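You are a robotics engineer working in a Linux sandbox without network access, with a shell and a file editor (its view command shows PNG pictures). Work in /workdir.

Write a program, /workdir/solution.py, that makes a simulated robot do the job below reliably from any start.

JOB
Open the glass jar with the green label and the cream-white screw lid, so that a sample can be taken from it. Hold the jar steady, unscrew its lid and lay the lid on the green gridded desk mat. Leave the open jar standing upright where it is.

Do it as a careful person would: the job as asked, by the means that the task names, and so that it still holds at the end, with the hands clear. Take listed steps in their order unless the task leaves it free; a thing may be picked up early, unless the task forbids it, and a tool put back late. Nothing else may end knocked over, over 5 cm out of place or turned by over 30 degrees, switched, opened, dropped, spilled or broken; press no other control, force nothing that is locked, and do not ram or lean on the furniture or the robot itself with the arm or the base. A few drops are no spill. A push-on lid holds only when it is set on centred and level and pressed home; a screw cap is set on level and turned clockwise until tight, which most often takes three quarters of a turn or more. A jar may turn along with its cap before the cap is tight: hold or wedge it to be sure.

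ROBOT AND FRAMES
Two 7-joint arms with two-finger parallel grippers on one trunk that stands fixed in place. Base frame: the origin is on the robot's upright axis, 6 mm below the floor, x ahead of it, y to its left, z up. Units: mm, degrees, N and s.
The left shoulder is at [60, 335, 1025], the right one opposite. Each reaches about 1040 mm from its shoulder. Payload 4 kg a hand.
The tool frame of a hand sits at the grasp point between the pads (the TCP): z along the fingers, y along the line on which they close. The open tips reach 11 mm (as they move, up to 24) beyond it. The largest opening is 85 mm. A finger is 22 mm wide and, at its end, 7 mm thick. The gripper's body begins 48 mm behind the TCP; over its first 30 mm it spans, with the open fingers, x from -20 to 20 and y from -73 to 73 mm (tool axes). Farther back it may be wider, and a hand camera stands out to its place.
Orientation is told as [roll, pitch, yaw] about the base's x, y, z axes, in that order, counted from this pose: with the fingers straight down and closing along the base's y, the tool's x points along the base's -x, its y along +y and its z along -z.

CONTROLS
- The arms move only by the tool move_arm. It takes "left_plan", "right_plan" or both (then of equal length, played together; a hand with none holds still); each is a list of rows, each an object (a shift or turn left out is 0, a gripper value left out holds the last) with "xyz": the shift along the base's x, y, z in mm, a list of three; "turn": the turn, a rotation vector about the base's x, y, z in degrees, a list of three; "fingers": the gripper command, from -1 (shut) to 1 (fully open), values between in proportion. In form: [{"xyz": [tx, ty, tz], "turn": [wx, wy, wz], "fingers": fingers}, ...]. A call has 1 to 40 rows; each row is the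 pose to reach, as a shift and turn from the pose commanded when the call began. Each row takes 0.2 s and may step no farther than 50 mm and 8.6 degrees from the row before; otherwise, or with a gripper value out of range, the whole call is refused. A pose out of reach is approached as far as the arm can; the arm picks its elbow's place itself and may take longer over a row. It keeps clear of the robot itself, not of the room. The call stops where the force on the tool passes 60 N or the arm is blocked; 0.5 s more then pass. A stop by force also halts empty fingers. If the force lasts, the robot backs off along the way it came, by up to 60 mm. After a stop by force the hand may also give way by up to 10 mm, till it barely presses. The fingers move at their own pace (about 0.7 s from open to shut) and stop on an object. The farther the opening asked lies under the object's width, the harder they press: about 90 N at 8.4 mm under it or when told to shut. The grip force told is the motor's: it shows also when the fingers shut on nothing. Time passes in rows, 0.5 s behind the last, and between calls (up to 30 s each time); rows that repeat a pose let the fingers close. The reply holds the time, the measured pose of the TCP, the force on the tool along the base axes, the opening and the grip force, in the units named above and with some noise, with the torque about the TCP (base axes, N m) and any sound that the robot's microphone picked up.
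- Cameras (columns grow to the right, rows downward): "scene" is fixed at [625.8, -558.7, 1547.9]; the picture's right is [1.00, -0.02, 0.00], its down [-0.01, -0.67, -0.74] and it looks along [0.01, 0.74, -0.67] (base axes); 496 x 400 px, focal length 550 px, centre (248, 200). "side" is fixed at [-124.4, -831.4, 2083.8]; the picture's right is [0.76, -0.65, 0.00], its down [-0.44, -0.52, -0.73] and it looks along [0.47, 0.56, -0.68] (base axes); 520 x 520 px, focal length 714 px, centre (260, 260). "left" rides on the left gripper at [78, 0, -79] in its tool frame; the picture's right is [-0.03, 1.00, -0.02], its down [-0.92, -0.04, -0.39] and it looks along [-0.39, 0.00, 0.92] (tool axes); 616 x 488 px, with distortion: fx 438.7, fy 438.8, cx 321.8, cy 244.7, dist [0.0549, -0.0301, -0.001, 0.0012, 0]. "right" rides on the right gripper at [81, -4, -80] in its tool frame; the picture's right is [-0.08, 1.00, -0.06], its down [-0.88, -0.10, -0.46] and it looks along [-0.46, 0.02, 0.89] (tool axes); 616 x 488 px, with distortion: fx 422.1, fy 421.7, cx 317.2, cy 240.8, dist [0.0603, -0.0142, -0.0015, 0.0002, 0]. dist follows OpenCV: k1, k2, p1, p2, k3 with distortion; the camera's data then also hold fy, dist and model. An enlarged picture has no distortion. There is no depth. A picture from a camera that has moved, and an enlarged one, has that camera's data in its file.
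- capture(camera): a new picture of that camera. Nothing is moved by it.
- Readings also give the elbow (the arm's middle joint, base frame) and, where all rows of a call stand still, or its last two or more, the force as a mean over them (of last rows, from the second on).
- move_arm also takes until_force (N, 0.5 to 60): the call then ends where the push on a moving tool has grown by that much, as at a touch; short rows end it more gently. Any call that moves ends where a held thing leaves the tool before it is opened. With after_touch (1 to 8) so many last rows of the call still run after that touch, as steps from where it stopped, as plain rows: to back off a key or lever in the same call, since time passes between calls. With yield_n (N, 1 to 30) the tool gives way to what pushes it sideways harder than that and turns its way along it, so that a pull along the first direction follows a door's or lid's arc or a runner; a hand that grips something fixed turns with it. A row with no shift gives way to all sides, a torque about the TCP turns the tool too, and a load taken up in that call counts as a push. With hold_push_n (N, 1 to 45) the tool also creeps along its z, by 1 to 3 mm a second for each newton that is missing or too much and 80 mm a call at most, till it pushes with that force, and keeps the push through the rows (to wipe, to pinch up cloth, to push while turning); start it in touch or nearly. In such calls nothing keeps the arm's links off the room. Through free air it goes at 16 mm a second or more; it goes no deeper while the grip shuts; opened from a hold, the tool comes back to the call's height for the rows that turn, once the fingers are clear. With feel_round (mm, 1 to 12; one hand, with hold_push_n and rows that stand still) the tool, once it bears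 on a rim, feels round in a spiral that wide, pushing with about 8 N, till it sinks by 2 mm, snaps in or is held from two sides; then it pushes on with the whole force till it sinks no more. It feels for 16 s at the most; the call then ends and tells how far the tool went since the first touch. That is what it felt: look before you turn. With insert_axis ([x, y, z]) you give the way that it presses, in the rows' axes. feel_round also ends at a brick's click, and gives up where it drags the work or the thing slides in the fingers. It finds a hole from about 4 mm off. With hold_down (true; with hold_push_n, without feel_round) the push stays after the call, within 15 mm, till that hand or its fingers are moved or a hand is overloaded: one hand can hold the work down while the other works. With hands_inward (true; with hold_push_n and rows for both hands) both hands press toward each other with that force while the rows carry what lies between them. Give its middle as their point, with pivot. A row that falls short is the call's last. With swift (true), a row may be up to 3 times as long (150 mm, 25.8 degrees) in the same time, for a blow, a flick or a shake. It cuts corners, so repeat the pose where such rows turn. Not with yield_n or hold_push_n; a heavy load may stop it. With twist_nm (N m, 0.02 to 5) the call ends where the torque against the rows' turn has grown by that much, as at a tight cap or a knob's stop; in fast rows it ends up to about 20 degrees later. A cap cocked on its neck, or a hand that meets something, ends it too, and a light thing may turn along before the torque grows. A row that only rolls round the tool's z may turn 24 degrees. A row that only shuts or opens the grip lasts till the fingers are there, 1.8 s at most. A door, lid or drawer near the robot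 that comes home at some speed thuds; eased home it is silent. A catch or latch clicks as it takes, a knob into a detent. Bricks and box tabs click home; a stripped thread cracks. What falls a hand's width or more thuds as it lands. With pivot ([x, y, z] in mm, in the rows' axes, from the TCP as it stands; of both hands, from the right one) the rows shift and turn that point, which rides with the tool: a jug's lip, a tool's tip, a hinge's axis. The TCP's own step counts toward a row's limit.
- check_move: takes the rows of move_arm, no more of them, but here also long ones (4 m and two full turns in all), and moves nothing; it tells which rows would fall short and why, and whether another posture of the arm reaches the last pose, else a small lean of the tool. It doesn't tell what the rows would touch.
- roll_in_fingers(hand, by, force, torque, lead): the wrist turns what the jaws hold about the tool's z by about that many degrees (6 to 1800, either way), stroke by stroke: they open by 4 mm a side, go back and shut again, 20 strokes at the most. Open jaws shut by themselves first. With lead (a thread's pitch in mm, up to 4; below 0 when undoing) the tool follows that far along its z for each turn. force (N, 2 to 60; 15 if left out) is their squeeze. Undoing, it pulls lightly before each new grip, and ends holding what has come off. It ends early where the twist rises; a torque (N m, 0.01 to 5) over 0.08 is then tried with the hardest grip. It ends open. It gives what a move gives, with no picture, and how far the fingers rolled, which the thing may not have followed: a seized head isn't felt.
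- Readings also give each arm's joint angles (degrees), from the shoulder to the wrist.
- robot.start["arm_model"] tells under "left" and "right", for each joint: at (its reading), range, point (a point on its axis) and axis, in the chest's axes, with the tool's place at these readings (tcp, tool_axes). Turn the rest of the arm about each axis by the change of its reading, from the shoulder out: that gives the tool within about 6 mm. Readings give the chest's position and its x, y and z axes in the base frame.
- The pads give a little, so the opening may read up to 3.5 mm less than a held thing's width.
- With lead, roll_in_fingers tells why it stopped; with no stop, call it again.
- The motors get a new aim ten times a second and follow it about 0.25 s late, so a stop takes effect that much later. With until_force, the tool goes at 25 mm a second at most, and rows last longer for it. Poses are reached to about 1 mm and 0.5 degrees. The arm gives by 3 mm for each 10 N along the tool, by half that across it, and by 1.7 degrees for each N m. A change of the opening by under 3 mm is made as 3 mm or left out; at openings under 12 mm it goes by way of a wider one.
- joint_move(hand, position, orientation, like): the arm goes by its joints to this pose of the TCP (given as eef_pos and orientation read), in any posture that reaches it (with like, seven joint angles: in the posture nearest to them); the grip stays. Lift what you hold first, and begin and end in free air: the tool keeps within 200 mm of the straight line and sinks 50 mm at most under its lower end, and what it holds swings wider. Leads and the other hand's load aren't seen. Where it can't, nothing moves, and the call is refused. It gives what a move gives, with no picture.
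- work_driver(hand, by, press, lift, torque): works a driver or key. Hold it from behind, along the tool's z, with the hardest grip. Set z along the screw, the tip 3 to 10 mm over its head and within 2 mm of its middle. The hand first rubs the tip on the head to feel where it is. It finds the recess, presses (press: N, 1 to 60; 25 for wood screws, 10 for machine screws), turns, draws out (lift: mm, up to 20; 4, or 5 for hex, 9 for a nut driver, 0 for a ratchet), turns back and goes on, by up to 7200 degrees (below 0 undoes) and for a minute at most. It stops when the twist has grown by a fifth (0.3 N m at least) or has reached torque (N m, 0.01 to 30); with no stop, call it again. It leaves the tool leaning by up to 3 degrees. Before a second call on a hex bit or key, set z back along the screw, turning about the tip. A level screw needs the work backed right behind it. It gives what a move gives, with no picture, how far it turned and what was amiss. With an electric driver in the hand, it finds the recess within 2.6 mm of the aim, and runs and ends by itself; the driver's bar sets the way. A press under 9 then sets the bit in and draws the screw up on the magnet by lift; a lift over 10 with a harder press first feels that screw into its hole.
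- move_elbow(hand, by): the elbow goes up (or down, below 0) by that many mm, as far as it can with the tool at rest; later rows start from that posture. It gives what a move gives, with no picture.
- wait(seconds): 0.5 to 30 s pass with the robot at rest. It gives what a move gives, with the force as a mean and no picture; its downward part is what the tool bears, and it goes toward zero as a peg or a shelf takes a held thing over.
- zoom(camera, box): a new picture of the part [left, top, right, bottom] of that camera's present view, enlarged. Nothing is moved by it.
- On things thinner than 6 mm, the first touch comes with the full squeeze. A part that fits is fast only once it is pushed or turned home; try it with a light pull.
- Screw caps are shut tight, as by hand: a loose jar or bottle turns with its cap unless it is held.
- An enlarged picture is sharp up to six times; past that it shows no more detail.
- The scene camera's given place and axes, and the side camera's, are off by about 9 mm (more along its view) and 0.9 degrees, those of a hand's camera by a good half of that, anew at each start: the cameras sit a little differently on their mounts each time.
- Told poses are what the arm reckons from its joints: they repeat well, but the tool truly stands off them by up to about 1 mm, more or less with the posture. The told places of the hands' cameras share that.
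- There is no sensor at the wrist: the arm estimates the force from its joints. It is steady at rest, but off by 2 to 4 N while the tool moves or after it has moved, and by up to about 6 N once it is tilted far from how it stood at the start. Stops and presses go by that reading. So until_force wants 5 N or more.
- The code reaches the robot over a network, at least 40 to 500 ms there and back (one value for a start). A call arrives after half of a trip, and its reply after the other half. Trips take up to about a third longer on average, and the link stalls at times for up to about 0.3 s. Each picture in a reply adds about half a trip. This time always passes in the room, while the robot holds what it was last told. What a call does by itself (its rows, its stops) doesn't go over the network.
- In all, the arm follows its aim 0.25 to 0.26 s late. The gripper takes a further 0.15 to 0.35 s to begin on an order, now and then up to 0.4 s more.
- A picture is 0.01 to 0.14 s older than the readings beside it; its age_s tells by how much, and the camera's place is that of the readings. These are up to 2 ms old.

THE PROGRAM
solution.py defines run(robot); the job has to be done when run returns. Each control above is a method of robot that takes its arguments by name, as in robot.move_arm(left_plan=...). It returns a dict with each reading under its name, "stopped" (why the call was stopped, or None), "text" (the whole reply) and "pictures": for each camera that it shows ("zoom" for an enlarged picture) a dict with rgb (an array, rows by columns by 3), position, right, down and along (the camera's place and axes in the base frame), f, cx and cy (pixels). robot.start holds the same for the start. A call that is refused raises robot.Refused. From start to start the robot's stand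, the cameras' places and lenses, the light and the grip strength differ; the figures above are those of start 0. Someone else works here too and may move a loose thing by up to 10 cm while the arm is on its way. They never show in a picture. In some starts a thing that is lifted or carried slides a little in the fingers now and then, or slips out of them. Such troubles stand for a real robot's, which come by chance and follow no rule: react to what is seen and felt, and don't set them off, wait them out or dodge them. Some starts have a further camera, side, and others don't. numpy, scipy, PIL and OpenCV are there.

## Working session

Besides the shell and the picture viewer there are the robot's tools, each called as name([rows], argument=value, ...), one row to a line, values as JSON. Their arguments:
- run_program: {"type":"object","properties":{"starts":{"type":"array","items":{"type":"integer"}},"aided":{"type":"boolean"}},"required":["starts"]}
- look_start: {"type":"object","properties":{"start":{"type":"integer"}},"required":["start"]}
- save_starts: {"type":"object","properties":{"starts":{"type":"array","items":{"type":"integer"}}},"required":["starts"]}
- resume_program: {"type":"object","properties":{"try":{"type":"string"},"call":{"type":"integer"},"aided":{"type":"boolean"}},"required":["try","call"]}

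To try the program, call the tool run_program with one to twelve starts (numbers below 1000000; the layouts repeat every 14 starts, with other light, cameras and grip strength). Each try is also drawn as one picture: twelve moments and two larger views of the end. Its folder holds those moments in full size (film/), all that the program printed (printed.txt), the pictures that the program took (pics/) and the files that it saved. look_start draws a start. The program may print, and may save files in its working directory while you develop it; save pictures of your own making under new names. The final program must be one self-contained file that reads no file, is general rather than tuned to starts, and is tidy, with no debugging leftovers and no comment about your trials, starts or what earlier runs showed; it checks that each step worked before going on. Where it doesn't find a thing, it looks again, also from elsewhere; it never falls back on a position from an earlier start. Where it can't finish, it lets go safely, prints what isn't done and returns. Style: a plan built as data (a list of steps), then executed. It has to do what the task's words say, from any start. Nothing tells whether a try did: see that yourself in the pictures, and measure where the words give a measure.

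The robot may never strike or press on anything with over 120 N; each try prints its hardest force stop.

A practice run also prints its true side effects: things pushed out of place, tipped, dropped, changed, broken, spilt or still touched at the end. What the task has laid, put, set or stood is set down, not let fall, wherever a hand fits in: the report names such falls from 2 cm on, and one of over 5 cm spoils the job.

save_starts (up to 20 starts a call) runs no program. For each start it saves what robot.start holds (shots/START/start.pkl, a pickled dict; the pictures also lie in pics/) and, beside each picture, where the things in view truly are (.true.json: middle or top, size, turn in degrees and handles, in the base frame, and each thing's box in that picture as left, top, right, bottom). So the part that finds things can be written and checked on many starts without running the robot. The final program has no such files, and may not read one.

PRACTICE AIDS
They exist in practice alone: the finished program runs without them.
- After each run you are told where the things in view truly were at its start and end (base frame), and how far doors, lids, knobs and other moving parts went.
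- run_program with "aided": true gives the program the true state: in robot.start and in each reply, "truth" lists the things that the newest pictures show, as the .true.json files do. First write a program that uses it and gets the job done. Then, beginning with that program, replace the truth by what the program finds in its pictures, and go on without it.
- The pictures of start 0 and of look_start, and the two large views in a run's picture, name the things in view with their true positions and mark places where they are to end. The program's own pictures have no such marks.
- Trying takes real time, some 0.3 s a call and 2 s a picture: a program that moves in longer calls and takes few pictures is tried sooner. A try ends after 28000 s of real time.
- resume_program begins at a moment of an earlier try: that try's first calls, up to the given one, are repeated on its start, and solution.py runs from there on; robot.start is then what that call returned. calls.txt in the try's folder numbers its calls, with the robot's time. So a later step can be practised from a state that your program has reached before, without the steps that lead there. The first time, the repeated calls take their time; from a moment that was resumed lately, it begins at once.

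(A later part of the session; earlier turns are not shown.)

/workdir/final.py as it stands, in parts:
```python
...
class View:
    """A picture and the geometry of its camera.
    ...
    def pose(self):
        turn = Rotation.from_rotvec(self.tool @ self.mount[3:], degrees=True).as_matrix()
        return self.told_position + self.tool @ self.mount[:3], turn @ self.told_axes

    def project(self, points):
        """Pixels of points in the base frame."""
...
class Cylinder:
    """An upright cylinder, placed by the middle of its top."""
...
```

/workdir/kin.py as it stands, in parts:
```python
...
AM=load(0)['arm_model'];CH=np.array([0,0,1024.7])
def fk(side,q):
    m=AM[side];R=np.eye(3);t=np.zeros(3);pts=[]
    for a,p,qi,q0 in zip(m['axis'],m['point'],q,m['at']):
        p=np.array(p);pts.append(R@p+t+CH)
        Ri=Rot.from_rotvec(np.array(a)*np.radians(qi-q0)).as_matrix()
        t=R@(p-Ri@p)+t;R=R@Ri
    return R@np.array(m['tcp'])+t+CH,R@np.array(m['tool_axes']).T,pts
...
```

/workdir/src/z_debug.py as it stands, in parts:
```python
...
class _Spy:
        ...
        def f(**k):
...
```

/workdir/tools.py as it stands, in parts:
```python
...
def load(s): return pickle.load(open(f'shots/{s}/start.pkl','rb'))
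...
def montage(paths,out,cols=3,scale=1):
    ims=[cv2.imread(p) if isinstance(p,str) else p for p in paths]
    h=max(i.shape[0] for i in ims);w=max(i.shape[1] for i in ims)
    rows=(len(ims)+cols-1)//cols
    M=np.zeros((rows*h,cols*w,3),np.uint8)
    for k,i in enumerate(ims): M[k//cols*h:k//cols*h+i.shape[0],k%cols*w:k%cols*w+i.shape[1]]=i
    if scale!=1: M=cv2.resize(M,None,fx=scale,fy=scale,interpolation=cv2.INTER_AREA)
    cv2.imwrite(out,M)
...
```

run_program(starts=[0,5], aided=true)

```text
start 0: the program ran to its end; ended at 170 s after 108 calls; force stops 0; side effects: none; picture: runs/008_start0/film.png
truly, at the start (base frame, mm): mayonnaise jar middle [859.0, -45.0, 836.0], turned -49.0 degrees; key case middle [654.0, 345.0, 1194.0], turned -49.0 degrees; pocket notebook middle [575.0, 232.0, 788.0], turned -41.0 degrees; pocket notebook middle [573.0, 235.0, 778.0], turned -49.0 degrees; coiled headphone lead middle [738.0, 418.0, 1146.0], turned -49.0 degrees; pocket notebook middle [570.0, 238.0, 769.0], turned -57.0 degrees; cord sample ring middle [550.0, 380.0, 1506.0], turned -48.0 degrees; desk thermometer middle [672.0, 64.0, 786.0], turned -39.0 degrees; crumpled tissue middle [698.0, 271.0, 792.0], its own corners [[651.0, 327.0, 797.0], [671.0, 303.0, 772.0], [735.0, 216.0, 785.0], [708.0, 210.0, 816.0]], 27% lying open; folded glasses middle [699.0, 121.0, 783.0], turned -44.0 degrees
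truly, at the end (base frame, mm): mayonnaise jar middle [859.0, -46.0, 836.0], turned -49.0 degrees; keyboard space key middle [919.0, 104.0, 897.0], slid to -0.0 (shut 0.0, open 2.0); desk thermometer middle [672.0, 64.0, 786.0], turned -39.0 degrees; computer mouse middle [961.0, -132.0, 793.0], turned 22.0 degrees; lid middle [793.0, 48.0, 775.0], turned -137.0 degrees; drawing tablet middle [935.0, -96.0, 771.0], turned -48.0 degrees; keyboard x key middle [896.0, 164.0, 897.0], slid to -0.0 (shut 0.0, open 2.0); keyboard c key middle [908.0, 151.0, 897.0], slid to -0.0 (shut 0.0, open 2.0); keyboard w key middle [884.0, 178.0, 897.0], slid to -0.0 (shut 0.0, open 2.0); keyboard v key middle [920.0, 137.0, 897.0], slid to -0.0 (shut 0.0, open 2.0); keyboard b key middle [933.0, 123.0, 897.0], slid to -0.0 (shut 0.0, open 2.0); folded glasses middle [699.0, 121.0, 783.0], turned -44.0 degrees; keyboard n key middle [945.0, 110.0, 897.0], slid to -0.0 (shut 0.0, open 2.0); gridded desk mat middle [966.0, -143.0, 766.0], turned -49.0 degrees; keyboard d key middle [918.0, 167.0, 897.0], slid to -0.0 (shut 0.0, open 2.0); keyboard s key middle [906.0, 181.0, 897.0], slid to -0.0 (shut 0.0, open 2.0)
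truly, parts that move: keyboard w key slides from 0 (shut) to 2 (open) mm: -0 at the start, -0 to -0 on the way, -0 at the end; keyboard x key slides from 0 (shut) to 2 (open) mm: -0 at the start, -0 to -0 on the way, -0 at the end; keyboard q key slides from 0 (shut) to 2 (open) mm: -0 at the start, -0 to -0 on the way, -0 at the end; keyboard space key slides from 0 (shut) to 2 (open) mm: -0 at the start, -0 to -0 on the way, -0 at the end; keyboard c key slides from 0 (shut) to 2 (open) mm: -0 at the start, -0 to -0 on the way, -0 at the end; keyboard v key slides from 0 (shut) to 2 (open) mm: -0 at the start, -0 to -0 on the way, -0 at the end; keyboard b key slides from 0 (shut) to 2 (open) mm: -0 at the start, -0 to -0 on the way, -0 at the end; keyboard n key slides from 0 (shut) to 2 (open) mm: -0 at the start, -0 to -0 on the way, -0 at the end
Done: the jar stands open and its lid lies on the mat.

start 5: the program ran to its end; ended at 196 s after 128 calls; force stops 0; side effects: none; picture: runs/008_start5/film.png
truly, at the start (base frame, mm): mayonnaise jar middle [841.0, 0.0, 820.0], turned -89.0 degrees; lid middle [841.0, 0.0, 871.0], turned -89.0 degrees; colour pencil middle [782.0, -345.0, 758.0], turned 173.0 degrees; computer mouse middle [862.0, -125.0, 780.0], turned -19.0 degrees; gridded desk mat middle [860.0, -142.0, 754.0], turned -89.0 degrees
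truly, at the end (base frame, mm): mayonnaise jar middle [841.0, -1.0, 820.0], turned -89.0 degrees; computer mouse middle [862.0, -125.0, 780.0], turned -19.0 degrees; drawing tablet middle [866.0, -85.0, 760.0], turned -88.0 degrees; gridded desk mat middle [860.0, -142.0, 754.0], turned -89.0 degrees; keyboard scan key middle [1035.0, -114.0, 883.0], slid to -0.0 (shut 0.0, open 2.0); lid middle [842.0, 101.0, 763.0], turned -165.0 degrees; keyboard middle [1019.0, -11.0, 876.0], turned -89.0 degrees; keyboard save key middle [1037.0, -171.0, 883.0], slid to -0.0 (shut 0.0, open 2.0); binder clip middle [901.0, -276.0, 763.0], turned -59.0 degrees; keyboard m key middle [1023.0, -4.0, 883.0], slid to -0.0 (shut 0.0, open 2.0); keyboard enter key middle [1040.0, -44.0, 883.0], slid to -0.0 (shut 0.0, open 2.0); plug charger middle [866.0, -323.0, 766.0], turned -69.0 degrees; keyboard l key middle [1023.0, 14.0, 883.0], slid to -0.0 (shut 0.0, open 2.0); keyboard space key middle [981.0, 73.0, 883.0], slid to -0.0 (shut 0.0, open 2.0); desk thermometer middle [776.0, 210.0, 772.0], turned -89.0 degrees; keyboard print key middle [1062.0, -114.0, 883.0], slid to -0.0 (shut 0.0, open 2.0)
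truly, parts that move: desk lamp head turns from -70 (shut) to 15 (open) degrees: -0 at the start, -0 to -0 on the way, -0 at the end; keyboard space key slides from 0 (shut) to 2 (open) mm: -0 at the start, -0 to -0 on the way, -0 at the end; keyboard n key slides from 0 (shut) to 2 (open) mm: -0 at the start, -0 to -0 on the way, -0 at the end; keyboard b key slides from 0 (shut) to 2 (open) mm: -0 at the start, -0 to -0 on the way, -0 at the end; keyboard v key slides from 0 (shut) to 2 (open) mm: -0 at the start, -0 to -0 on the way, -0 at the end; keyboard c key slides from 0 (shut) to 2 (open) mm: -0 at the start, -0 to -0 on the way, -0 at the end; keyboard l key slides from 0 (shut) to 2 (open) mm: -0 at the start, -0 to -0 on the way, -0 at the end; keyboard k key slides from 0 (shut) to 2 (open) mm: -0 at the start, -0 to -0 on the way, -0 at the end
Done: the jar stands open and its lid lies on the mat.
```

```bash
cd /workdir; cut -c1-210 runs/008_start0/log.txt | tr -s ' ' | awk 'NR<44 || NR>84 || /lid_gives/'; grep -E "FIT|HEAD|SPOT|gives|stopped|reach" runs/008_start5/log.txt | tr -s ' '| cut -c1-260
```

```text
#5 2.4 l n5 [119.4 -35.5 0. ] p [ 540.3 149.5 1129.3] F [ 1.8 -0.5 -0.5] Tz -0.06 w 85.2 q [ -3 11 -35 87 19 59 152] |oF [ 0. -0.1 0. ] ow 85.2 
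#6 4.1 r n5 [113.2 21.9 35.6] p [ 539.6 -149.8 1129.6] F [-1.3 1.6 -0.9] Tz -0.19 w 85.2 q [ -7 12 -40 88 21 59 150] |oF [ 0.2 0. -0.9] ow 85.2 
 SEARCH [850. -44. 904.] 2.53
#10 8.2 l n9 [0. 0. 0.] p [ 540.2 150.1 1130. ] F [ 1.7 1.9 -0.1] Tz -0.25 w 85.2 q [ 8 13 -25 83 20 65 84] |oF [-1.4 1.5 -0.8] ow 85.2 
#12 10.6 l n8 [0. 0. 0.] p [ 539.7 150.3 1128.9] F [ 1.9 2.5 -1.9] Tz -0.38 w 85.2 q [ 14 12 -16 84 17 64 26] |oF [-1.4 1.6 -0.7] ow 85.2 
#14 13.0 l n8 [0. 0. 0.] p [ 539.8 149.7 1129.3] F [ 3.7 2.2 -0.6] Tz -0.24 w 85.2 q [ 21 11 -8 84 15 63 -32] |oF [-1.3 2. -1. ] ow 85.2 
#16 15.7 r n9 [0. 0. 0.] p [ 539.8 -149.8 1129.7] F [-0.5 0.9 -1.3] Tz -0.09 w 85.2 q [ 5 13 -29 83 22 65 82] |oF [ 2.9 2.2 -1.6] ow 85.2 
#18 18.1 r n8 [0. 0. 0.] p [ 540.1 -150.3 1130.2] F [-0.6 1.3 -0.4] Tz -0.08 w 85.2 q [ 12 12 -20 84 18 64 25] |oF [ 3.3 1.7 -1.9] ow 85.2 
#20 20.6 r n8 [0. 0. 0.] p [ 539.2 -150.1 1129.9] F [-0.5 1.1 0.7] Tz -0.02 w 85.2 q [ 18 11 -12 84 16 64 -34] |oF [ 2.9 2. -2. ] ow 85.2 
#22 23.3 l n9 [ 163.9 -166.6 -91.8] p [ 703.8 -17.3 1037.9] F [ 2.2 3.4 -0.7] Tz -0.61 w 85.2 q [ 38 33 3 81 41 26 -56] |oF [-1.1 0.7 0.5] ow 85.2 
#24 24.9 l n3 [ 19.9 33.1 -13.8] p [ 723.7 16. 1024. ] F [ 1.3 0.4 -1.4] Tz -0.13 w 85.2 q [ 8 41 -34 68 35 44 -21] |oF [-0.7 1.5 0.4] ow 85.2 
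#26 27.4 r n8 [ 206.1 1.3 -122.4] p [ 746.5 -149.1 1007.3] F [-1.5 0. -2.6] Tz -0.12 w 85.2 q [-31 50 -57 87 9 16 40] |oF [ 3.4 -0.3 -0.4] ow 85.2 
 SEARCH [858. -44. 888.] 2.73
 FIT#27 lid_outline ['x', 'y', 'z', 'radius', 'height'] [859.8 -45.6 898.7] [73.5 14.1] moved [ 1.8 -1.6 10.7] q 0.91 err [ 0.8 -0.6 -2.3] [73.0, 73.0, 16.0] -49.0 0
 FIT#27 body_outline ['radius', 'height'] [859.8 -45.6 898.7] [ 88. 123.5] moved [0. 0. 0.] q 0.99 err [ 0.8 -0.6 1.7] [86.0, 86.0, 122.0] -49.0 0
#28 35.8 r n4 [ 34.5 -28.1 -57.9] p [ 781. -177. 949.7] F [-0.2 0.7 -2.4] Tz -0.01 w 85.2 q [-42 90 -86 77 20 25 73] |oF [3. 1.1 0.3] ow 85.2 
 FIT#30 lid_outline ['x', 'y'] [859.2 -46.4 898.7] [73.5 14.1] moved [-0.5 -0.8 0. ] q 0.94 err [ 0.2 -1.4 -2.3] [73.0, 73.0, 16.0] -49.0 0
#31 38.1 r n5 [ 35.6 59.2 -65. ] p [ 816.2 -117.1 884.8] F [-1.1 0.5 -2.7] Tz -0.27 w 85.2 q [-32 98 -86 68 22 23 78] |oF [ 2.9 1.1 -0.4] ow 85.2 
 FIT#33 lid_outline ['x', 'y'] [859.1 -46.3 898.7] [73.5 14.1] moved [-0.2 0.1 0. ] q 0.94 err [ 0.1 -1.3 -2.3] [73.0, 73.0, 16.0] -49.0 0
#34 41.3 r n2 [ 15.3 25.8 -35. ] p [831.2 -91.8 849. ] F [-2.1 0.1 -1.6] Tz -0.14 w 85.2 q [-28 102 -88 63 22 23 81] |oF [ 2.9 1.4 -0.3] ow 85.2 
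#35 43.5 r n8 [15.5 25.7 0. ] p [846.9 -66.2 849.4] F [-1.2 -0.1 -3.1] Tz -0.27 w 85.2 q [-24 102 -88 58 22 24 81] |oF [ 2.6 1.6 -0.4] ow 85.2 
#36 45.5 r n1 grip 0 p [846.7 -66. 849.4] F [-1.1 -0.7 -2.4] Tz -0.22 w 81.6 q [-24 102 -88 58 22 24 81] |oF [ 2.8 1.6 -0.7] ow 85.2 
 HEAD (30, 12) -52 -11
 HEAD (25, 12) -52 -10
 HEAD (20, 12) -52 -9
#37 49.6 l n15 [133.4 -60.5 -82.2] p [857.6 -44.1 943.3] F [ 2.4 0.2 -0.5] Tz -0.32 w 85.2 q [ -6 79 -76 52 58 27 17] |oF [-0.6 -1. -2.4] ow 81.6 
 FIT#39 lid_outline ['x', 'y', 'z'] [857.6 -46.5 900.5] [73.5 14.1] moved [-1.5 -0.2 1.8] q 0.80 err [-1.4 -0.5 -0.5] [73.0, 73.0, 16.0] -49.0 0
#40 51.0 l n1 grip 84 p [857.3 -43.5 941.7] F [ 2.5 1.3 -0.8] Tz -0.4 w 85.2 q [ -7 79 -76 53 58 27 18] |oF [ 0.4 1.4 -1.3] ow 81.6 
#41 53.2 l n3 [ -1.5 -0.2 -38.2] p [855.9 -44.5 902.9] F [0.8 2.1 1.2] Tz -0.25 w 85.2 q [ -7 81 -74 54 58 23 18] |oF [ 0.8 0.8 -2.8] ow 81.6 
#42 54.0 l n1 [-0.2 0.4 0.7] p [855.6 -43.5 904.3] F [0.1 2.3 0.7] Tz -0.28 w 85.2 q [ -7 81 -74 54 58 23 18] |oF [-0.1 0.1 -2.9] ow 81.6 
#43 56.0 l n1 grip 0 p [856.3 -42.5 904.8] F [2.6 3.9 1. ] Tz -0.19 w 72.3 q [ -7 81 -74 54 58 23 18] |oF [-2.6 -2.8 -2.1] ow 81.6 
#44 58.9 l n11 [-1.1 -1.8 0.6] p [854.4 -44.8 905.3] F [3.1 2. 0.4] Tz -0.47 w 72.3 q [ 46 62 32 66 7 1 -40] |oF [-0.9 -1.2 -2.8] ow 81.6 
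#45 60.1 l n3 [0. 0. 6.] p [854.6 -44.9 905.6] F [ 3.1 2.6 -7.9] Tz -0.45 w 72.3 q [ 46 62 32 66 7 1 -40] |oF [-1.2 -0.8 -1.9] ow 81.6 
#46 61.3 l n3 [ 0. 0. -6.] p [854.8 -45.2 905.3] F [ 2.4 2.4 -4. ] Tz -0.36 w 72.3 q [ 46 62 33 66 7 1 -40] |oF [-1. -1.7 -2.8] ow 81.6 
 lid_gives False
#47 63.0 l n1 grip 84 p [854.8 -45.3 905.6] F [ 1.6 0.6 -0.7] Tz -0.31 w 84.9 q [ 46 62 32 66 7 1 -40] |oF [-0.9 -1.8 -3.3] ow 81.6 
#48 65.5 l n6 [1.1 1.8 0. ] p [855. -43.7 904.4] F [ 1.7 0.2 -0.1] Tz -0.16 w 84.9 q [ -7 81 -73 54 56 22 19] |oF [-1.4 -0.8 -3. ] ow 81.6 
#49 66.4 l n1 [ 0.7 -0.4 -0.2] p [856.3 -44.6 904.7] F [ 1. 0.1 -1.2] Tz -0.09 w 84.9 q [ -7 81 -73 54 56 23 19] |oF [-1.4 -0.8 -3.1] ow 81.6 
#50 68.5 l n1 grip 0 p [856.6 -43.6 905.1] F [2.3 2.8 0. ] Tz -0.22 w 72.9 q [ -7 81 -72 54 56 22 19] |oF [-2.6 -0.7 -3.9] ow 81.6 
#51 71.4 l n11 [-1.1 -1.8 0.6] p [855.5 -45.2 905.5] F [2.1 2.8 0.2] Tz -0.35 w 72.9 q [ 46 62 33 65 10 1 -43] |oF [-1.4 -1.1 -2.9] ow 81.6 
#52 72.6 l n3 [0. 0. 6.] p [855.1 -45. 905.6] F [ 2.8 2.9 -5.9] Tz -0.4 w 72.9 q [ 46 62 33 65 10 1 -43] |oF [-3.2 -2.2 -3.3] ow 81.6 
#53 73.9 l n3 [ 0. 0. -6.] p [855.8 -45.6 905.5] F [ 2.2 3.6 -0.2] Tz -0.57 w 72.9 q [ 46 63 33 65 10 1 -43] |oF [-1.3 -1. -3.6] ow 81.6 
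 lid_gives False
 lid_gives False
 lid_gives False
 lid_gives False
 lid_gives False
 lid_gives True
 HEAD (54, 28) -34 -20
#91 139.7 l n8 [-0. -1.1 2.6] p [855.8 -45.6 910.8] F [3.1 1.9 0. ] Tz -0.36 w 84.3 q [ 17 72 -48 28 55 54 -18] |oF [-1.4 -1.3 -3.2] ow 81.3 
#92 140.5 l n1 [-0.1 0.4 -0.6] p [855.6 -44.8 909.8] F [2.9 2.5 0.3] Tz -0.46 w 84.3 q [ 17 72 -48 28 55 54 -18] |oF [-1.3 -0.8 -3.5] ow 81.3 
#93 142.6 l n1 grip 0 p [855.9 -44.5 910.6] F [3. 3.4 0.4] Tz -0.41 w 72.0 q [ 17 71 -48 28 55 54 -18] |oF [-0.4 -1.2 -2.5] ow 81.3 
#94 145.9 l n13 [ 0. 0. 24.] p [855.5 -45.3 933.4] F [ 1.5 1.1 -3.4] Tz -0.43 w 72.0 q [ 18 71 -48 25 54 57 -16] |oF [-0.5 -2. -2.1] ow 81.3 
 SPOT [792.3 42.9 766.2] heading -34 desk -49.0 share [84.8] (array([ 966., -143., 767.]), [554.0, 183.0, 3.0], -49.0, 0)
#95 148.3 l n8 [-65.9 89.8 0. ] p [789.9 44.7 933.8] F [ 3. 0.5 -0.7] Tz -0.37 w 72.0 q [ -4 59 -54 62 54 43 -14] |oF [-0.4 -1.9 -3. ] ow 81.3 
#96 149.4 r n1 grip 85 p [846.7 -66.2 849.2] F [ 0.4 -1. -2.9] Tz 0.09 w 85.2 q [-24 102 -88 58 22 24 81] |oF [ 2. 1.2 -1.1] ow 72.0 
#97 152.6 r n13 [ -62. -102.7 110. ] p [ 784.5 -168.7 959.5] F [-0.3 0.6 -4.2] Tz -0.12 w 85.2 q [-40 89 -86 76 19 24 72] |oF [ 2.1 0.9 -1. ] ow 72.0 
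#98 157.9 l n4 [ 0. -0. -116.7] p [789.6 45. 817. ] F [-0.1 2. -0.5] Tz -0.2 w 72.0 q [ -2 66 -46 68 61 30 -21] |oF [-0.2 0.3 -4.2] ow 85.2 
#99 158.8 l n1 [ 0.2 -0.4 0.6] p [789.5 44.6 817.7] F [ 1.1 1.8 -0.7] Tz -0.33 w 72.0 q [ -2 66 -46 68 61 30 -21] |oF [-0.1 0.4 -4.3] ow 85.2 
 FIT#101 lid_outline ['x', 'y', 'z'] [792.1 37.4 813.2] [73.5 14.1] moved [-0.1 -5.5 2.8] q 0.61 err [-0.9 -5.6 2.2] [73.0, 73.0, 16.0] -136.0 0
#102 161.5 l n7 [ 0.1 5.5 -24.8] p [790.4 49.6 792.4] F [ 3.2 0. -0.1] Tz -0.25 w 72.0 q [ -2 68 -44 68 62 27 -22] |oF [-0.1 0.4 -4.3] ow 85.2 
#103 164.1 l n19 [ 0. 0. -18.] p [790.4 49.5 790.5] F [4.3 0.9 1.1] Tz -0.3 w 72.0 q [ -2 68 -44 68 62 27 -22] |oF [-0.8 0.7 -4. ] ow 85.2 {'stopped': "stopped in row 9 (left hand): the force on the to
#104 165.3 l n1 grip 84 p [790.4 49.5 790.5] F [4.8 0.6 0.3] Tz -0.31 w 84.3 q [ -2 68 -44 68 62 27 -22] |oF [-0.9 0.7 -4.1] ow 85.2 
#105 167.1 l n6 [ 0. 0. 50.] p [789.9 49.9 840.6] F [ 1. -1.1 -3.2] Tz -0.24 w 84.3 q [ -3 64 -47 68 58 32 -19] |oF [-0.9 0.6 -4.1] ow 85.2 
#106 169.6 l n8 [-58.3 -35.5 178.2] p [ 732. 14.5 1018.7] F [ 0.3 2.6 -0.3] Tz -0.27 w 84.3 q [ 2 47 -50 66 52 50 -29] |oF [-0.7 0.4 -3.9] ow 85.2 
 FIT#108 lid_outline ['x', 'y', 'z'] [793.7 46.5 781.6] [73.5 14.1] moved [1.5 3.6 1.3] q 1.00 err [ 0.7 -1.5 -1.4] [73.0, 73.0, 16.0] -137.0 0
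 FIT#108 body_outline ['x', 'y'] [859.6 -46.7 898.7] [ 88. 123.5] moved [ 1.2 -0.4 0. ] q 0.97 err [ 0.6 -0.7 1.7] [86.0, 86.0, 122.0] -49.0 0
mounts [-6.82, -0.74, 4.09, 0.19, -0.24, -0.17, 1.26, -0.81, 9.52, 0.26, -0.43, 0.16]
 FIT#27 lid_outline ['x', 'y', 'z', 'radius', 'height'] [854.9 -1.2 856.7] [68.4 18.2] moved [-3.1 -5.2 8.7] q 0.48 err [ 13.9 -1.2 -22.3] [64.0, 63.0, 15.0] -89.0 0
 FIT#33 lid_outline ['x', 'y', 'z', 'radius', 'height'] [841.9 -0.6 877.2] [64.3 12.2] moved [-13. -3.3 20.5] q 1.00 err [ 0.9 -0.6 -1.8] [64.0, 63.0, 15.0] -89.0 0
 FIT#33 body_outline ['radius', 'height'] [841.9 -0.6 877.2] [ 76.5 115.1] moved [0. 0. 0.] q 0.99 err [ 0.9 -0.6 1.2] [75.0, 75.0, 112.0] -89.0 0
 FIT#36 lid_outline ['x', 'y'] [841.6 -0.6 877.2] [64.3 12.2] moved [-0.2 -0.1 0. ] q 1.00 err [ 0.6 -0.6 -1.8] [64.0, 63.0, 15.0] -89.0 0
 FIT#39 lid_outline ['x', 'y'] [841.8 -0.7 877.2] [64.3 12.2] moved [ 0.2 -0.1 0. ] q 0.99 err [ 0.8 -0.7 -1.8] [64.0, 63.0, 15.0] -89.0 0
 HEAD (30, 12) -58 -28
 HEAD (25, 12) -58 -26
 HEAD (20, 12) -58 -24
 FIT#46 lid_outline ['x', 'y', 'z'] [841.8 -1.3 876.4] [64.3 12.2] moved [-0. -0.6 -0.8] q 0.76 err [-0.2 -0.3 -2.6] [64.0, 63.0, 15.0] -89.0 0
 lid_gives False
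 lid_gives False
 lid_gives False
 lid_gives False
 lid_gives False
 lid_gives False
 lid_gives False
 lid_gives False
 lid_gives True
 FIT#110 lid_outline ['x', 'y', 'z'] [841.2 -1.5 879.7] [64.3 12.2] moved [-0.6 -0.2 -0.9] q 0.72 err [ 0.2 -0.5 -1.3] [64.0, 63.0, 15.0] -145.0 0
 HEAD (60, 28) -41 -41
 SPOT [841.9 101.4 754.6] heading -62 desk -88.5 share [100.] (array([ 860., -142., 755.]), [561.0, 175.0, 3.0], -89.0, 0)
 FIT#121 lid_outline ['x', 'y', 'z'] [841.8 101.7 796.3] [64.3 12.2] moved [-0.1 0.2 -0.5] q 0.75 err [-0.2 0.7 -1.7] [64.0, 63.0, 15.0] -165.0 0
#123 189.7 l n19 [ 0. 0. -18.] p [840.6 104. 781.4] F [0.4 2. 1.4] Tz -0.06 w 62.7 q [ -1 80 -42 28 18 58 52] |oF [-1.3 -0.2 2.1] ow 85.1 {'stopped': "stopped in row 13 (left hand): the force on the tool changed by as much as was asked; the commanded pose now 
 FIT#128 lid_outline ['x', 'y', 'z'] [841.9 101.7 769. ] [64.3 12.2] moved [0. 0.3 2.2] q 0.79 err [-0.1 0.7 -2. ] [64.0, 63.0, 15.0] -165.0 0
 FIT#128 body_outline ['x', 'y'] [841.6 -1.1 877.2] [ 76.5 115.1] moved [0.4 0.4 0. ] q 0.99 err [ 0.6 -0.1 1.2] [75.0, 75.0, 112.0] -89.0 0
```

View /workdir/runs/008_start0/film.png

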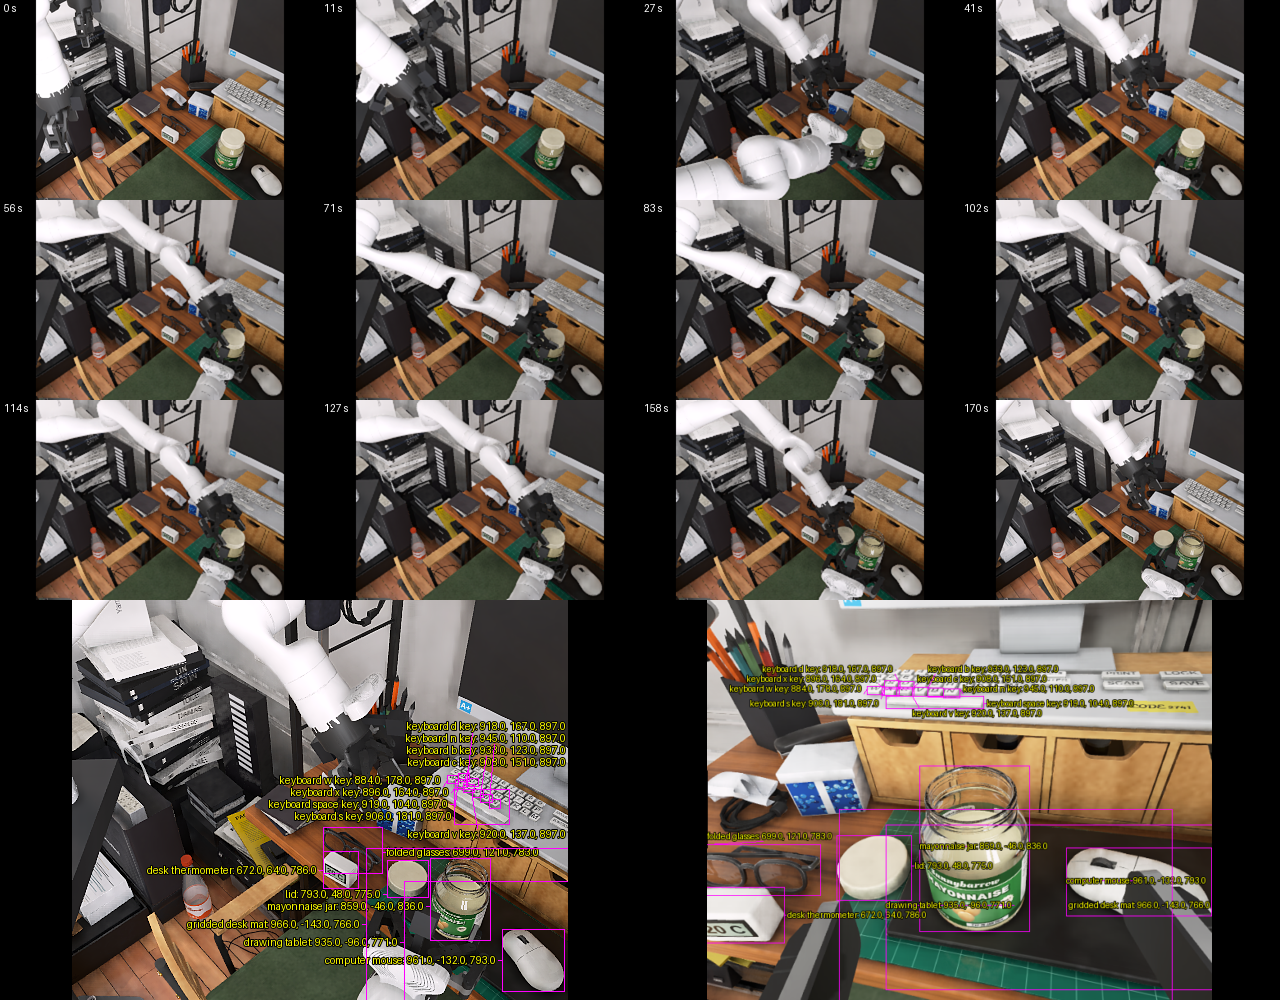

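```bash
cd /workdir; python - <<'E'
from kin import *
for side,q in(('left',[38,33,3,81,41,26,-56]),('left',[8,41,-34,68,35,44,-21]),('left',[-7,81,-74,54,58,23,18]),('left',[46,62,32,66,7,1,-40]),('left',[-2,68,-44,68,62,27,-22]),('right',[-31,50,-57,87,9,16,40]),('right',[-42,90,-86,77,20,25,73]),('right',[-24,102,-88,58,22,24,81]),('right',[6,82,3,55,-112,63,138])):
    p,R,pts=fk(side,q);print(side,q,'tcp',p.round(),'elbow',pts[3].round(),'wrist',pts[5].round())
print({k:AM['left'][k] for k in('range','axis')})
E
grep -E "^#" runs/008_start5/log.txt | tr -s ' ' | sed -E 's/ F \[.*Tz/ /; s/\|oF.*//' | awk 'NR>8 && NR<36' | cut -c1-120; grep SEARCH runs/008_start5/log.txt; ls runs/008_start0/pics/*.png | tr '\n' ' ' | sed 's#runs/008_start0/pics/##g'; python - <<'E'
from tools import *
a='runs/008_start0/pics/';b='runs/008_start5/pics/'
montage([a+'100_left.png',a+'101_right.png',b+'120_left.png',b+'023_left.png',b+'025_left.png',b+'027_right.png'],'pics/m.png',scale=.8)
E
```

```text
left [38, 33, 3, 81, 41, 26, -56] tcp [ 704.  -22. 1045.] elbow [ 244.  193. 1377.] wrist [ 476.   24. 1249.]
left [8, 41, -34, 68, 35, 44, -21] tcp [ 724.   22. 1023.] elbow [ 332.  298. 1345.] wrist [ 562.   96. 1277.]
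left [-7, 81, -74, 54, 58, 23, 18] tcp [859. -41. 910.] elbow [ 470.  390. 1096.] wrist [ 691.  169. 1062.]
left [46, 62, 32, 66, 7, 1, -40] tcp [850. -50. 905.] elbow [ 324.   66. 1219.] wrist [ 588.    3. 1061.]
left [-2, 68, -44, 68, 62, 27, -22] tcp [791.  50. 789.] elbow [ 448.  351. 1186.] wrist [ 641.  150. 1040.]
right [-31, 50, -57, 87, 9, 16, 40] tcp [ 747. -154. 1005.] elbow [ 329. -501. 1299.] wrist [ 569. -334. 1183.]
right [-42, 90, -86, 77, 20, 25, 73] tcp [ 779. -181.  951.] elbow [ 365. -620. 1031.] wrist [ 622. -440. 1016.]
right [-24, 102, -88, 58, 22, 24, 81] tcp [846. -72. 839.] elbow [ 433. -508.  943.] wrist [ 689. -331.  906.]
right [6, 82, 3, 55, -112, 63, 138] tcp [835.  -7. 808.] elbow [ 475. -292. 1083.] wrist [ 689. -276.  853.]
{'range': [[-175.0, 175.0], [-126.0, 126.0], [-175.0, 175.0], [2.0, 145.0], [-175.0, 175.0], [-117.0, 117.0], [-175.0, 175.0]], 'axis': [[0.0, 0.0, -1.0], [-0.0892, 0.996, 0.0], [0.2224, 0.0199, 0.9747], [0.4842, 0.8655, -0.1282], [0.8732, -0.4873, 0.008], [0.4873, 0.8732, -0.0004], [-0.0003, -0.0003, -1.0]]}
#22 22.5 l n8 [ 163.1 -139.5 -106.8] p [ 703. 10.2 1005.5]  -0.13 w 85.1 q [ 40 34 10 87 42 20 -60] 
#24 24.1 l n3 [ 18.7 33.8 -13.8] p [722. 43.9 992.4]  -0.2 w 85.1 q [ 6 41 -32 74 36 38 -24] 
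#26 27.0 r n9 [ 209.9 29.7 -137.4] p [ 749.8 -121.2 975.8]  -0.18 w 85.1 q [-27 53 -56 87 12 13 40] 
#28 34.0 l n3 [-9.8 -4.7 -1.5] p [711.9 39.8 991.1]  -0.34 w 85.1 q [ 26 33 -3 92 52 13 -58] 
#30 35.6 l n3 [ 14. 13.8 -13.8] p [726.3 52.8 976.9]  -0.04 w 85.1 q [ 6 42 -32 76 37 36 -25] 
#32 36.8 r n2 [ 22.1 -2.9 -15.3] p [ 771.3 -122.9 960.3]  -0.21 w 85.1 q [-28 63 -63 75 17 26 48] 
#34 46.5 r n4 [ 4.9 -0.5 -28.7] p [ 776.9 -124.9 930.7]  -0.24 w 85.1 q [-37 92 -86 76 21 24 74] 
#37 48.6 r n5 [ 32.4 61.8 -65. ] p [809. -61.8 865.9]  -0.2 w 85.1 q [-27 100 -87 66 22 23 79] 
#40 51.7 r n2 [ 14.2 26.4 -35. ] p [823.4 -35.9 830.5]  -0.05 w 85.1 q [-22 104 -88 60 23 24 82] 
#41 52.5 r n1 [0.1 0.6 0.6] p [823.7 -35. 831.8]  -0.06 w 85.1 q [-22 103 -88 60 23 24 82] 
#42 54.7 r n8 [14. 26.5 0. ] p [837.5 -8.3 832.1]  -0.22 w 85.1 q [-18 103 -90 55 22 24 83] 
#43 56.6 r n1 grip 0 p [837.4 -8.2 832.1]  -0.23 w 74.5 q [-18 103 -90 55 22 24 83] 
#44 60.5 l n13 [114.2 -51.5 -55. ] p [840.7 2.4 921.7]  -0.41 w 85.1 q [-17 92 -93 60 60 26 36] 
#47 62.2 l n1 grip 75 p [840.4 2. 921.8]  -0.4 w 75.3 q [-17 92 -93 60 60 26 36] 
#48 64.4 l n3 [ -0. -0.6 -40.8] p [840.4 1.3 880.5]  -0.16 w 75.3 q [-17 96 -92 60 60 24 39] 
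#49 66.3 l n1 grip 0 p [840.2 1.6 881. ]  -0.22 w 62.7 q [-17 96 -92 60 60 24 39] 
#50 68.8 l n9 [-1.2 -1.3 0.5] p [839. 0.4 881.9]  -0.47 w 62.7 q [ 15 61 -13 82 -2 -33 14] 
#51 70.0 l n3 [0. 0. 6.] p [839.2 0.1 883.3]  -0.32 w 62.7 q [ 15 61 -13 82 -2 -32 14] 
#52 71.2 l n3 [ 0. 0. -6.] p [840. -0.3 882.2]  -0.25 w 62.7 q [ 15 61 -13 82 -2 -32 14] 
#53 72.8 l n1 grip 75 p [839.9 -0.3 882.6]  -0.34 w 75.6 q [ 15 61 -13 82 -2 -32 14] 
#54 75.0 l n5 [1.2 1.3 0. ] p [840.6 1.4 881.5]  -0.4 w 75.6 q [-17 94 -87 60 51 22 44] 
#55 76.9 l n1 grip 0 p [840.3 1. 881.4]  -0.43 w 62.7 q [-17 94 -87 60 51 22 44] 
#56 79.5 l n9 [-1.2 -1.3 0.5] p [839.3 0.5 882.3]  -0.33 w 62.7 q [ 12 62 -18 82 -4 -33 20] 
#57 80.7 l n3 [0. 0. 6.] p [839.2 0.6 883.5]  -0.38 w 62.7 q [ 12 62 -18 82 -4 -32 20] 
#58 81.9 l n3 [ 0. 0. -6.] p [839.8 -0. 882.2]  -0.34 w 62.7 q [ 12 62 -18 82 -4 -33 20] 
#59 83.1 l n1 grip 75 p [839. -0. 882.5]  -0.39 w 75.6 q [ 12 62 -18 82 -4 -33 20] 
#60 84.9 l n5 [1.2 1.3 0. ] p [840.4 1.6 882.7]  -0.22 w 75.6 q [-17 92 -83 60 42 20 50] 
  SEARCH [850. -12. 872.] 2.47
  SEARCH [858.   4. 848.] 2.30
  SEARCH [854.9   2.8 856.7] 2.73
000_left.png 000_right.png 000_scene.png 000_side.png 001_left.png 002_right.png 003_left.png 004_right.png 007_left.png 008_right.png 009_scene.png 011_left.png 014_left.png 016_left.png 019_right.png 021_right.png 023_right.png 026_left.png 028_left.png 031_right.png 034_left.png 035_right.png 037_left.png 038_right.png 045_left.png 046_right.png 110_left.png 111_right.png 123_left.png 124_right.png 131_left.png 132_right.png [ WARN:0@0.008] global loadsave.cpp:275 findDecoder imread_('runs/008_start0/pics/100_left.png'): can't open/read file: check file path/integrity
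[ WARN:0@0.009] global loadsave.cpp:275 findDecoder imread_('runs/008_start0/pics/101_right.png'): can't open/read file: check file path/integrity
[ WARN:0@0.009] global loadsave.cpp:275 findDecoder imread_('runs/008_start5/pics/120_left.png'): can't open/read file: check file path/integrity
[ WARN:0@0.009] global loadsave.cpp:275 findDecoder imread_('runs/008_start5/pics/023_left.png'): can't open/read file: check file path/integrity
[ WARN:0@0.009] global loadsave.cpp:275 findDecoder imread_('runs/008_start5/pics/025_left.png'): can't open/read file: check file path/integrity
[ WARN:0@0.009] global loadsave.cpp:275 findDecoder imread_('runs/008_start5/pics/027_right.png'): can't open/read file: check file path/integrity
Traceback (most recent call last):
  File "<stdin>", line 3, in <module>
  File "/workdir/tools.py", line 22, in montage
    h=max(i.shape[0] for i in ims);w=max(i.shape[1] for i in ims)
  File "/workdir/tools.py", line 22, in <genexpr>
    h=max(i.shape[0] for i in ims);w=max(i.shape[1] for i in ims)
          ^^^^^^^
AttributeError: 'NoneType' object has no attribute 'shape'
```

View /workdir/pics/m.png

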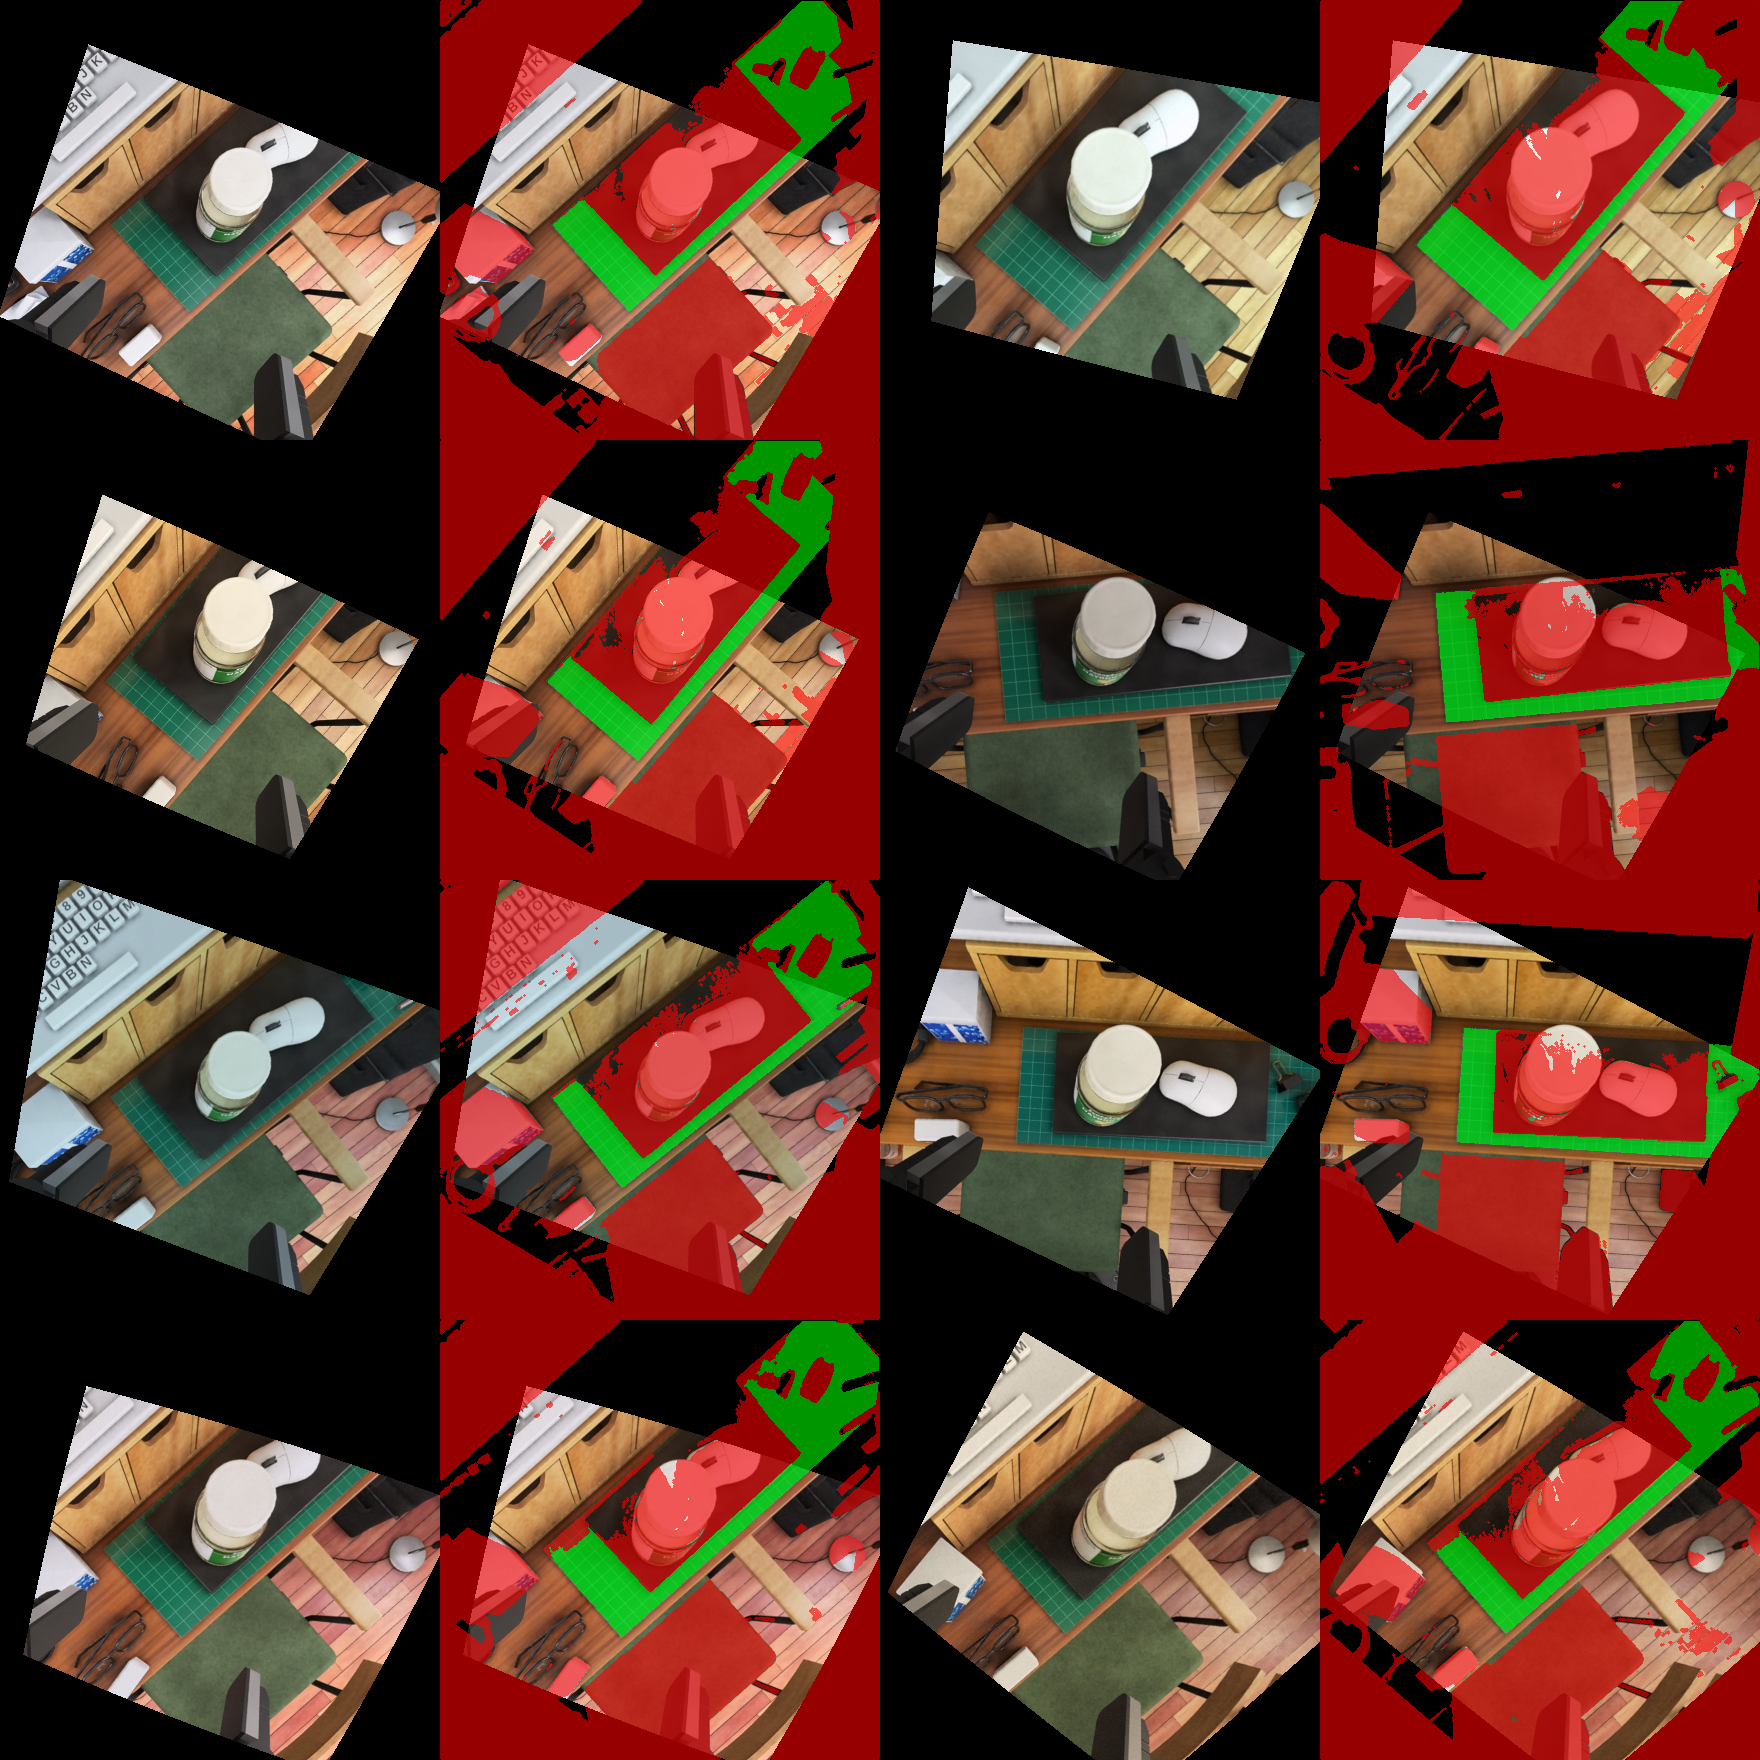

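```bash
cd /workdir; cat > dbg.py <<'E'
from final import *
import pickle,tools,time,sys,glob
np.set_printoptions(suppress=True,precision=1,linewidth=200)
def views(run):
    D=pickle.load(open(f'runs/{run}/d.pkl','rb'));M=D['mounts']
    return [View(v,M[v['arm']],v['tool']) for v in D['views']],D['truth'],M
def g(m): return np.repeat((np.clip(m,0,1)*255).astype(np.uint8)[...,None],3,2)
def bgr(v): return v.rgb[...,::-1].copy()
def draw(v,c,outline=None,im=None,col=(0,0,255)):
    im=bgr(v) if im is None else im
    for q in v.project(np.vstack((outline or lid_outline)(c,v.pose()[0]))): cv2.circle(im,(int(q[0]*16),int(q[1]*16)),20,col,-1,cv2.LINE_AA,4)
    return im
E
python - <<'E'
from dbg import *
V,T,M=views('008_start0');W,_,_=views('008_start5')
c=Cylinder(793,43,811,36.5,16)
cls=lambda v:(np.stack([v.white,np.maximum(v.white,v.label_green),v.white],-1)*255).astype(np.uint8)
tools.montage([draw(V[-4],c),draw(V[-3],c),bgr(W[10]),bgr(W[11]),bgr(W[12]),cls(W[10]),cls(W[11]),cls(W[12])],'pics/m.png',cols=4,scale=.7)
for v in W[10:13]: print([100*f(v,np.array([[841,0,879.],[858,4,848]]),35) for f in(lid_likeness,jar_likeness)])
E
```

```text
[array([ 89.4, 100. ], dtype=float32), array([62.8, 87.2], dtype=float32)]
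[array([31.8, 40.6], dtype=float32), array([ 7.2, 18.2], dtype=float32)]
[array([99.4, 87.3], dtype=float32), array([40.8, 80.1], dtype=float32)]
```

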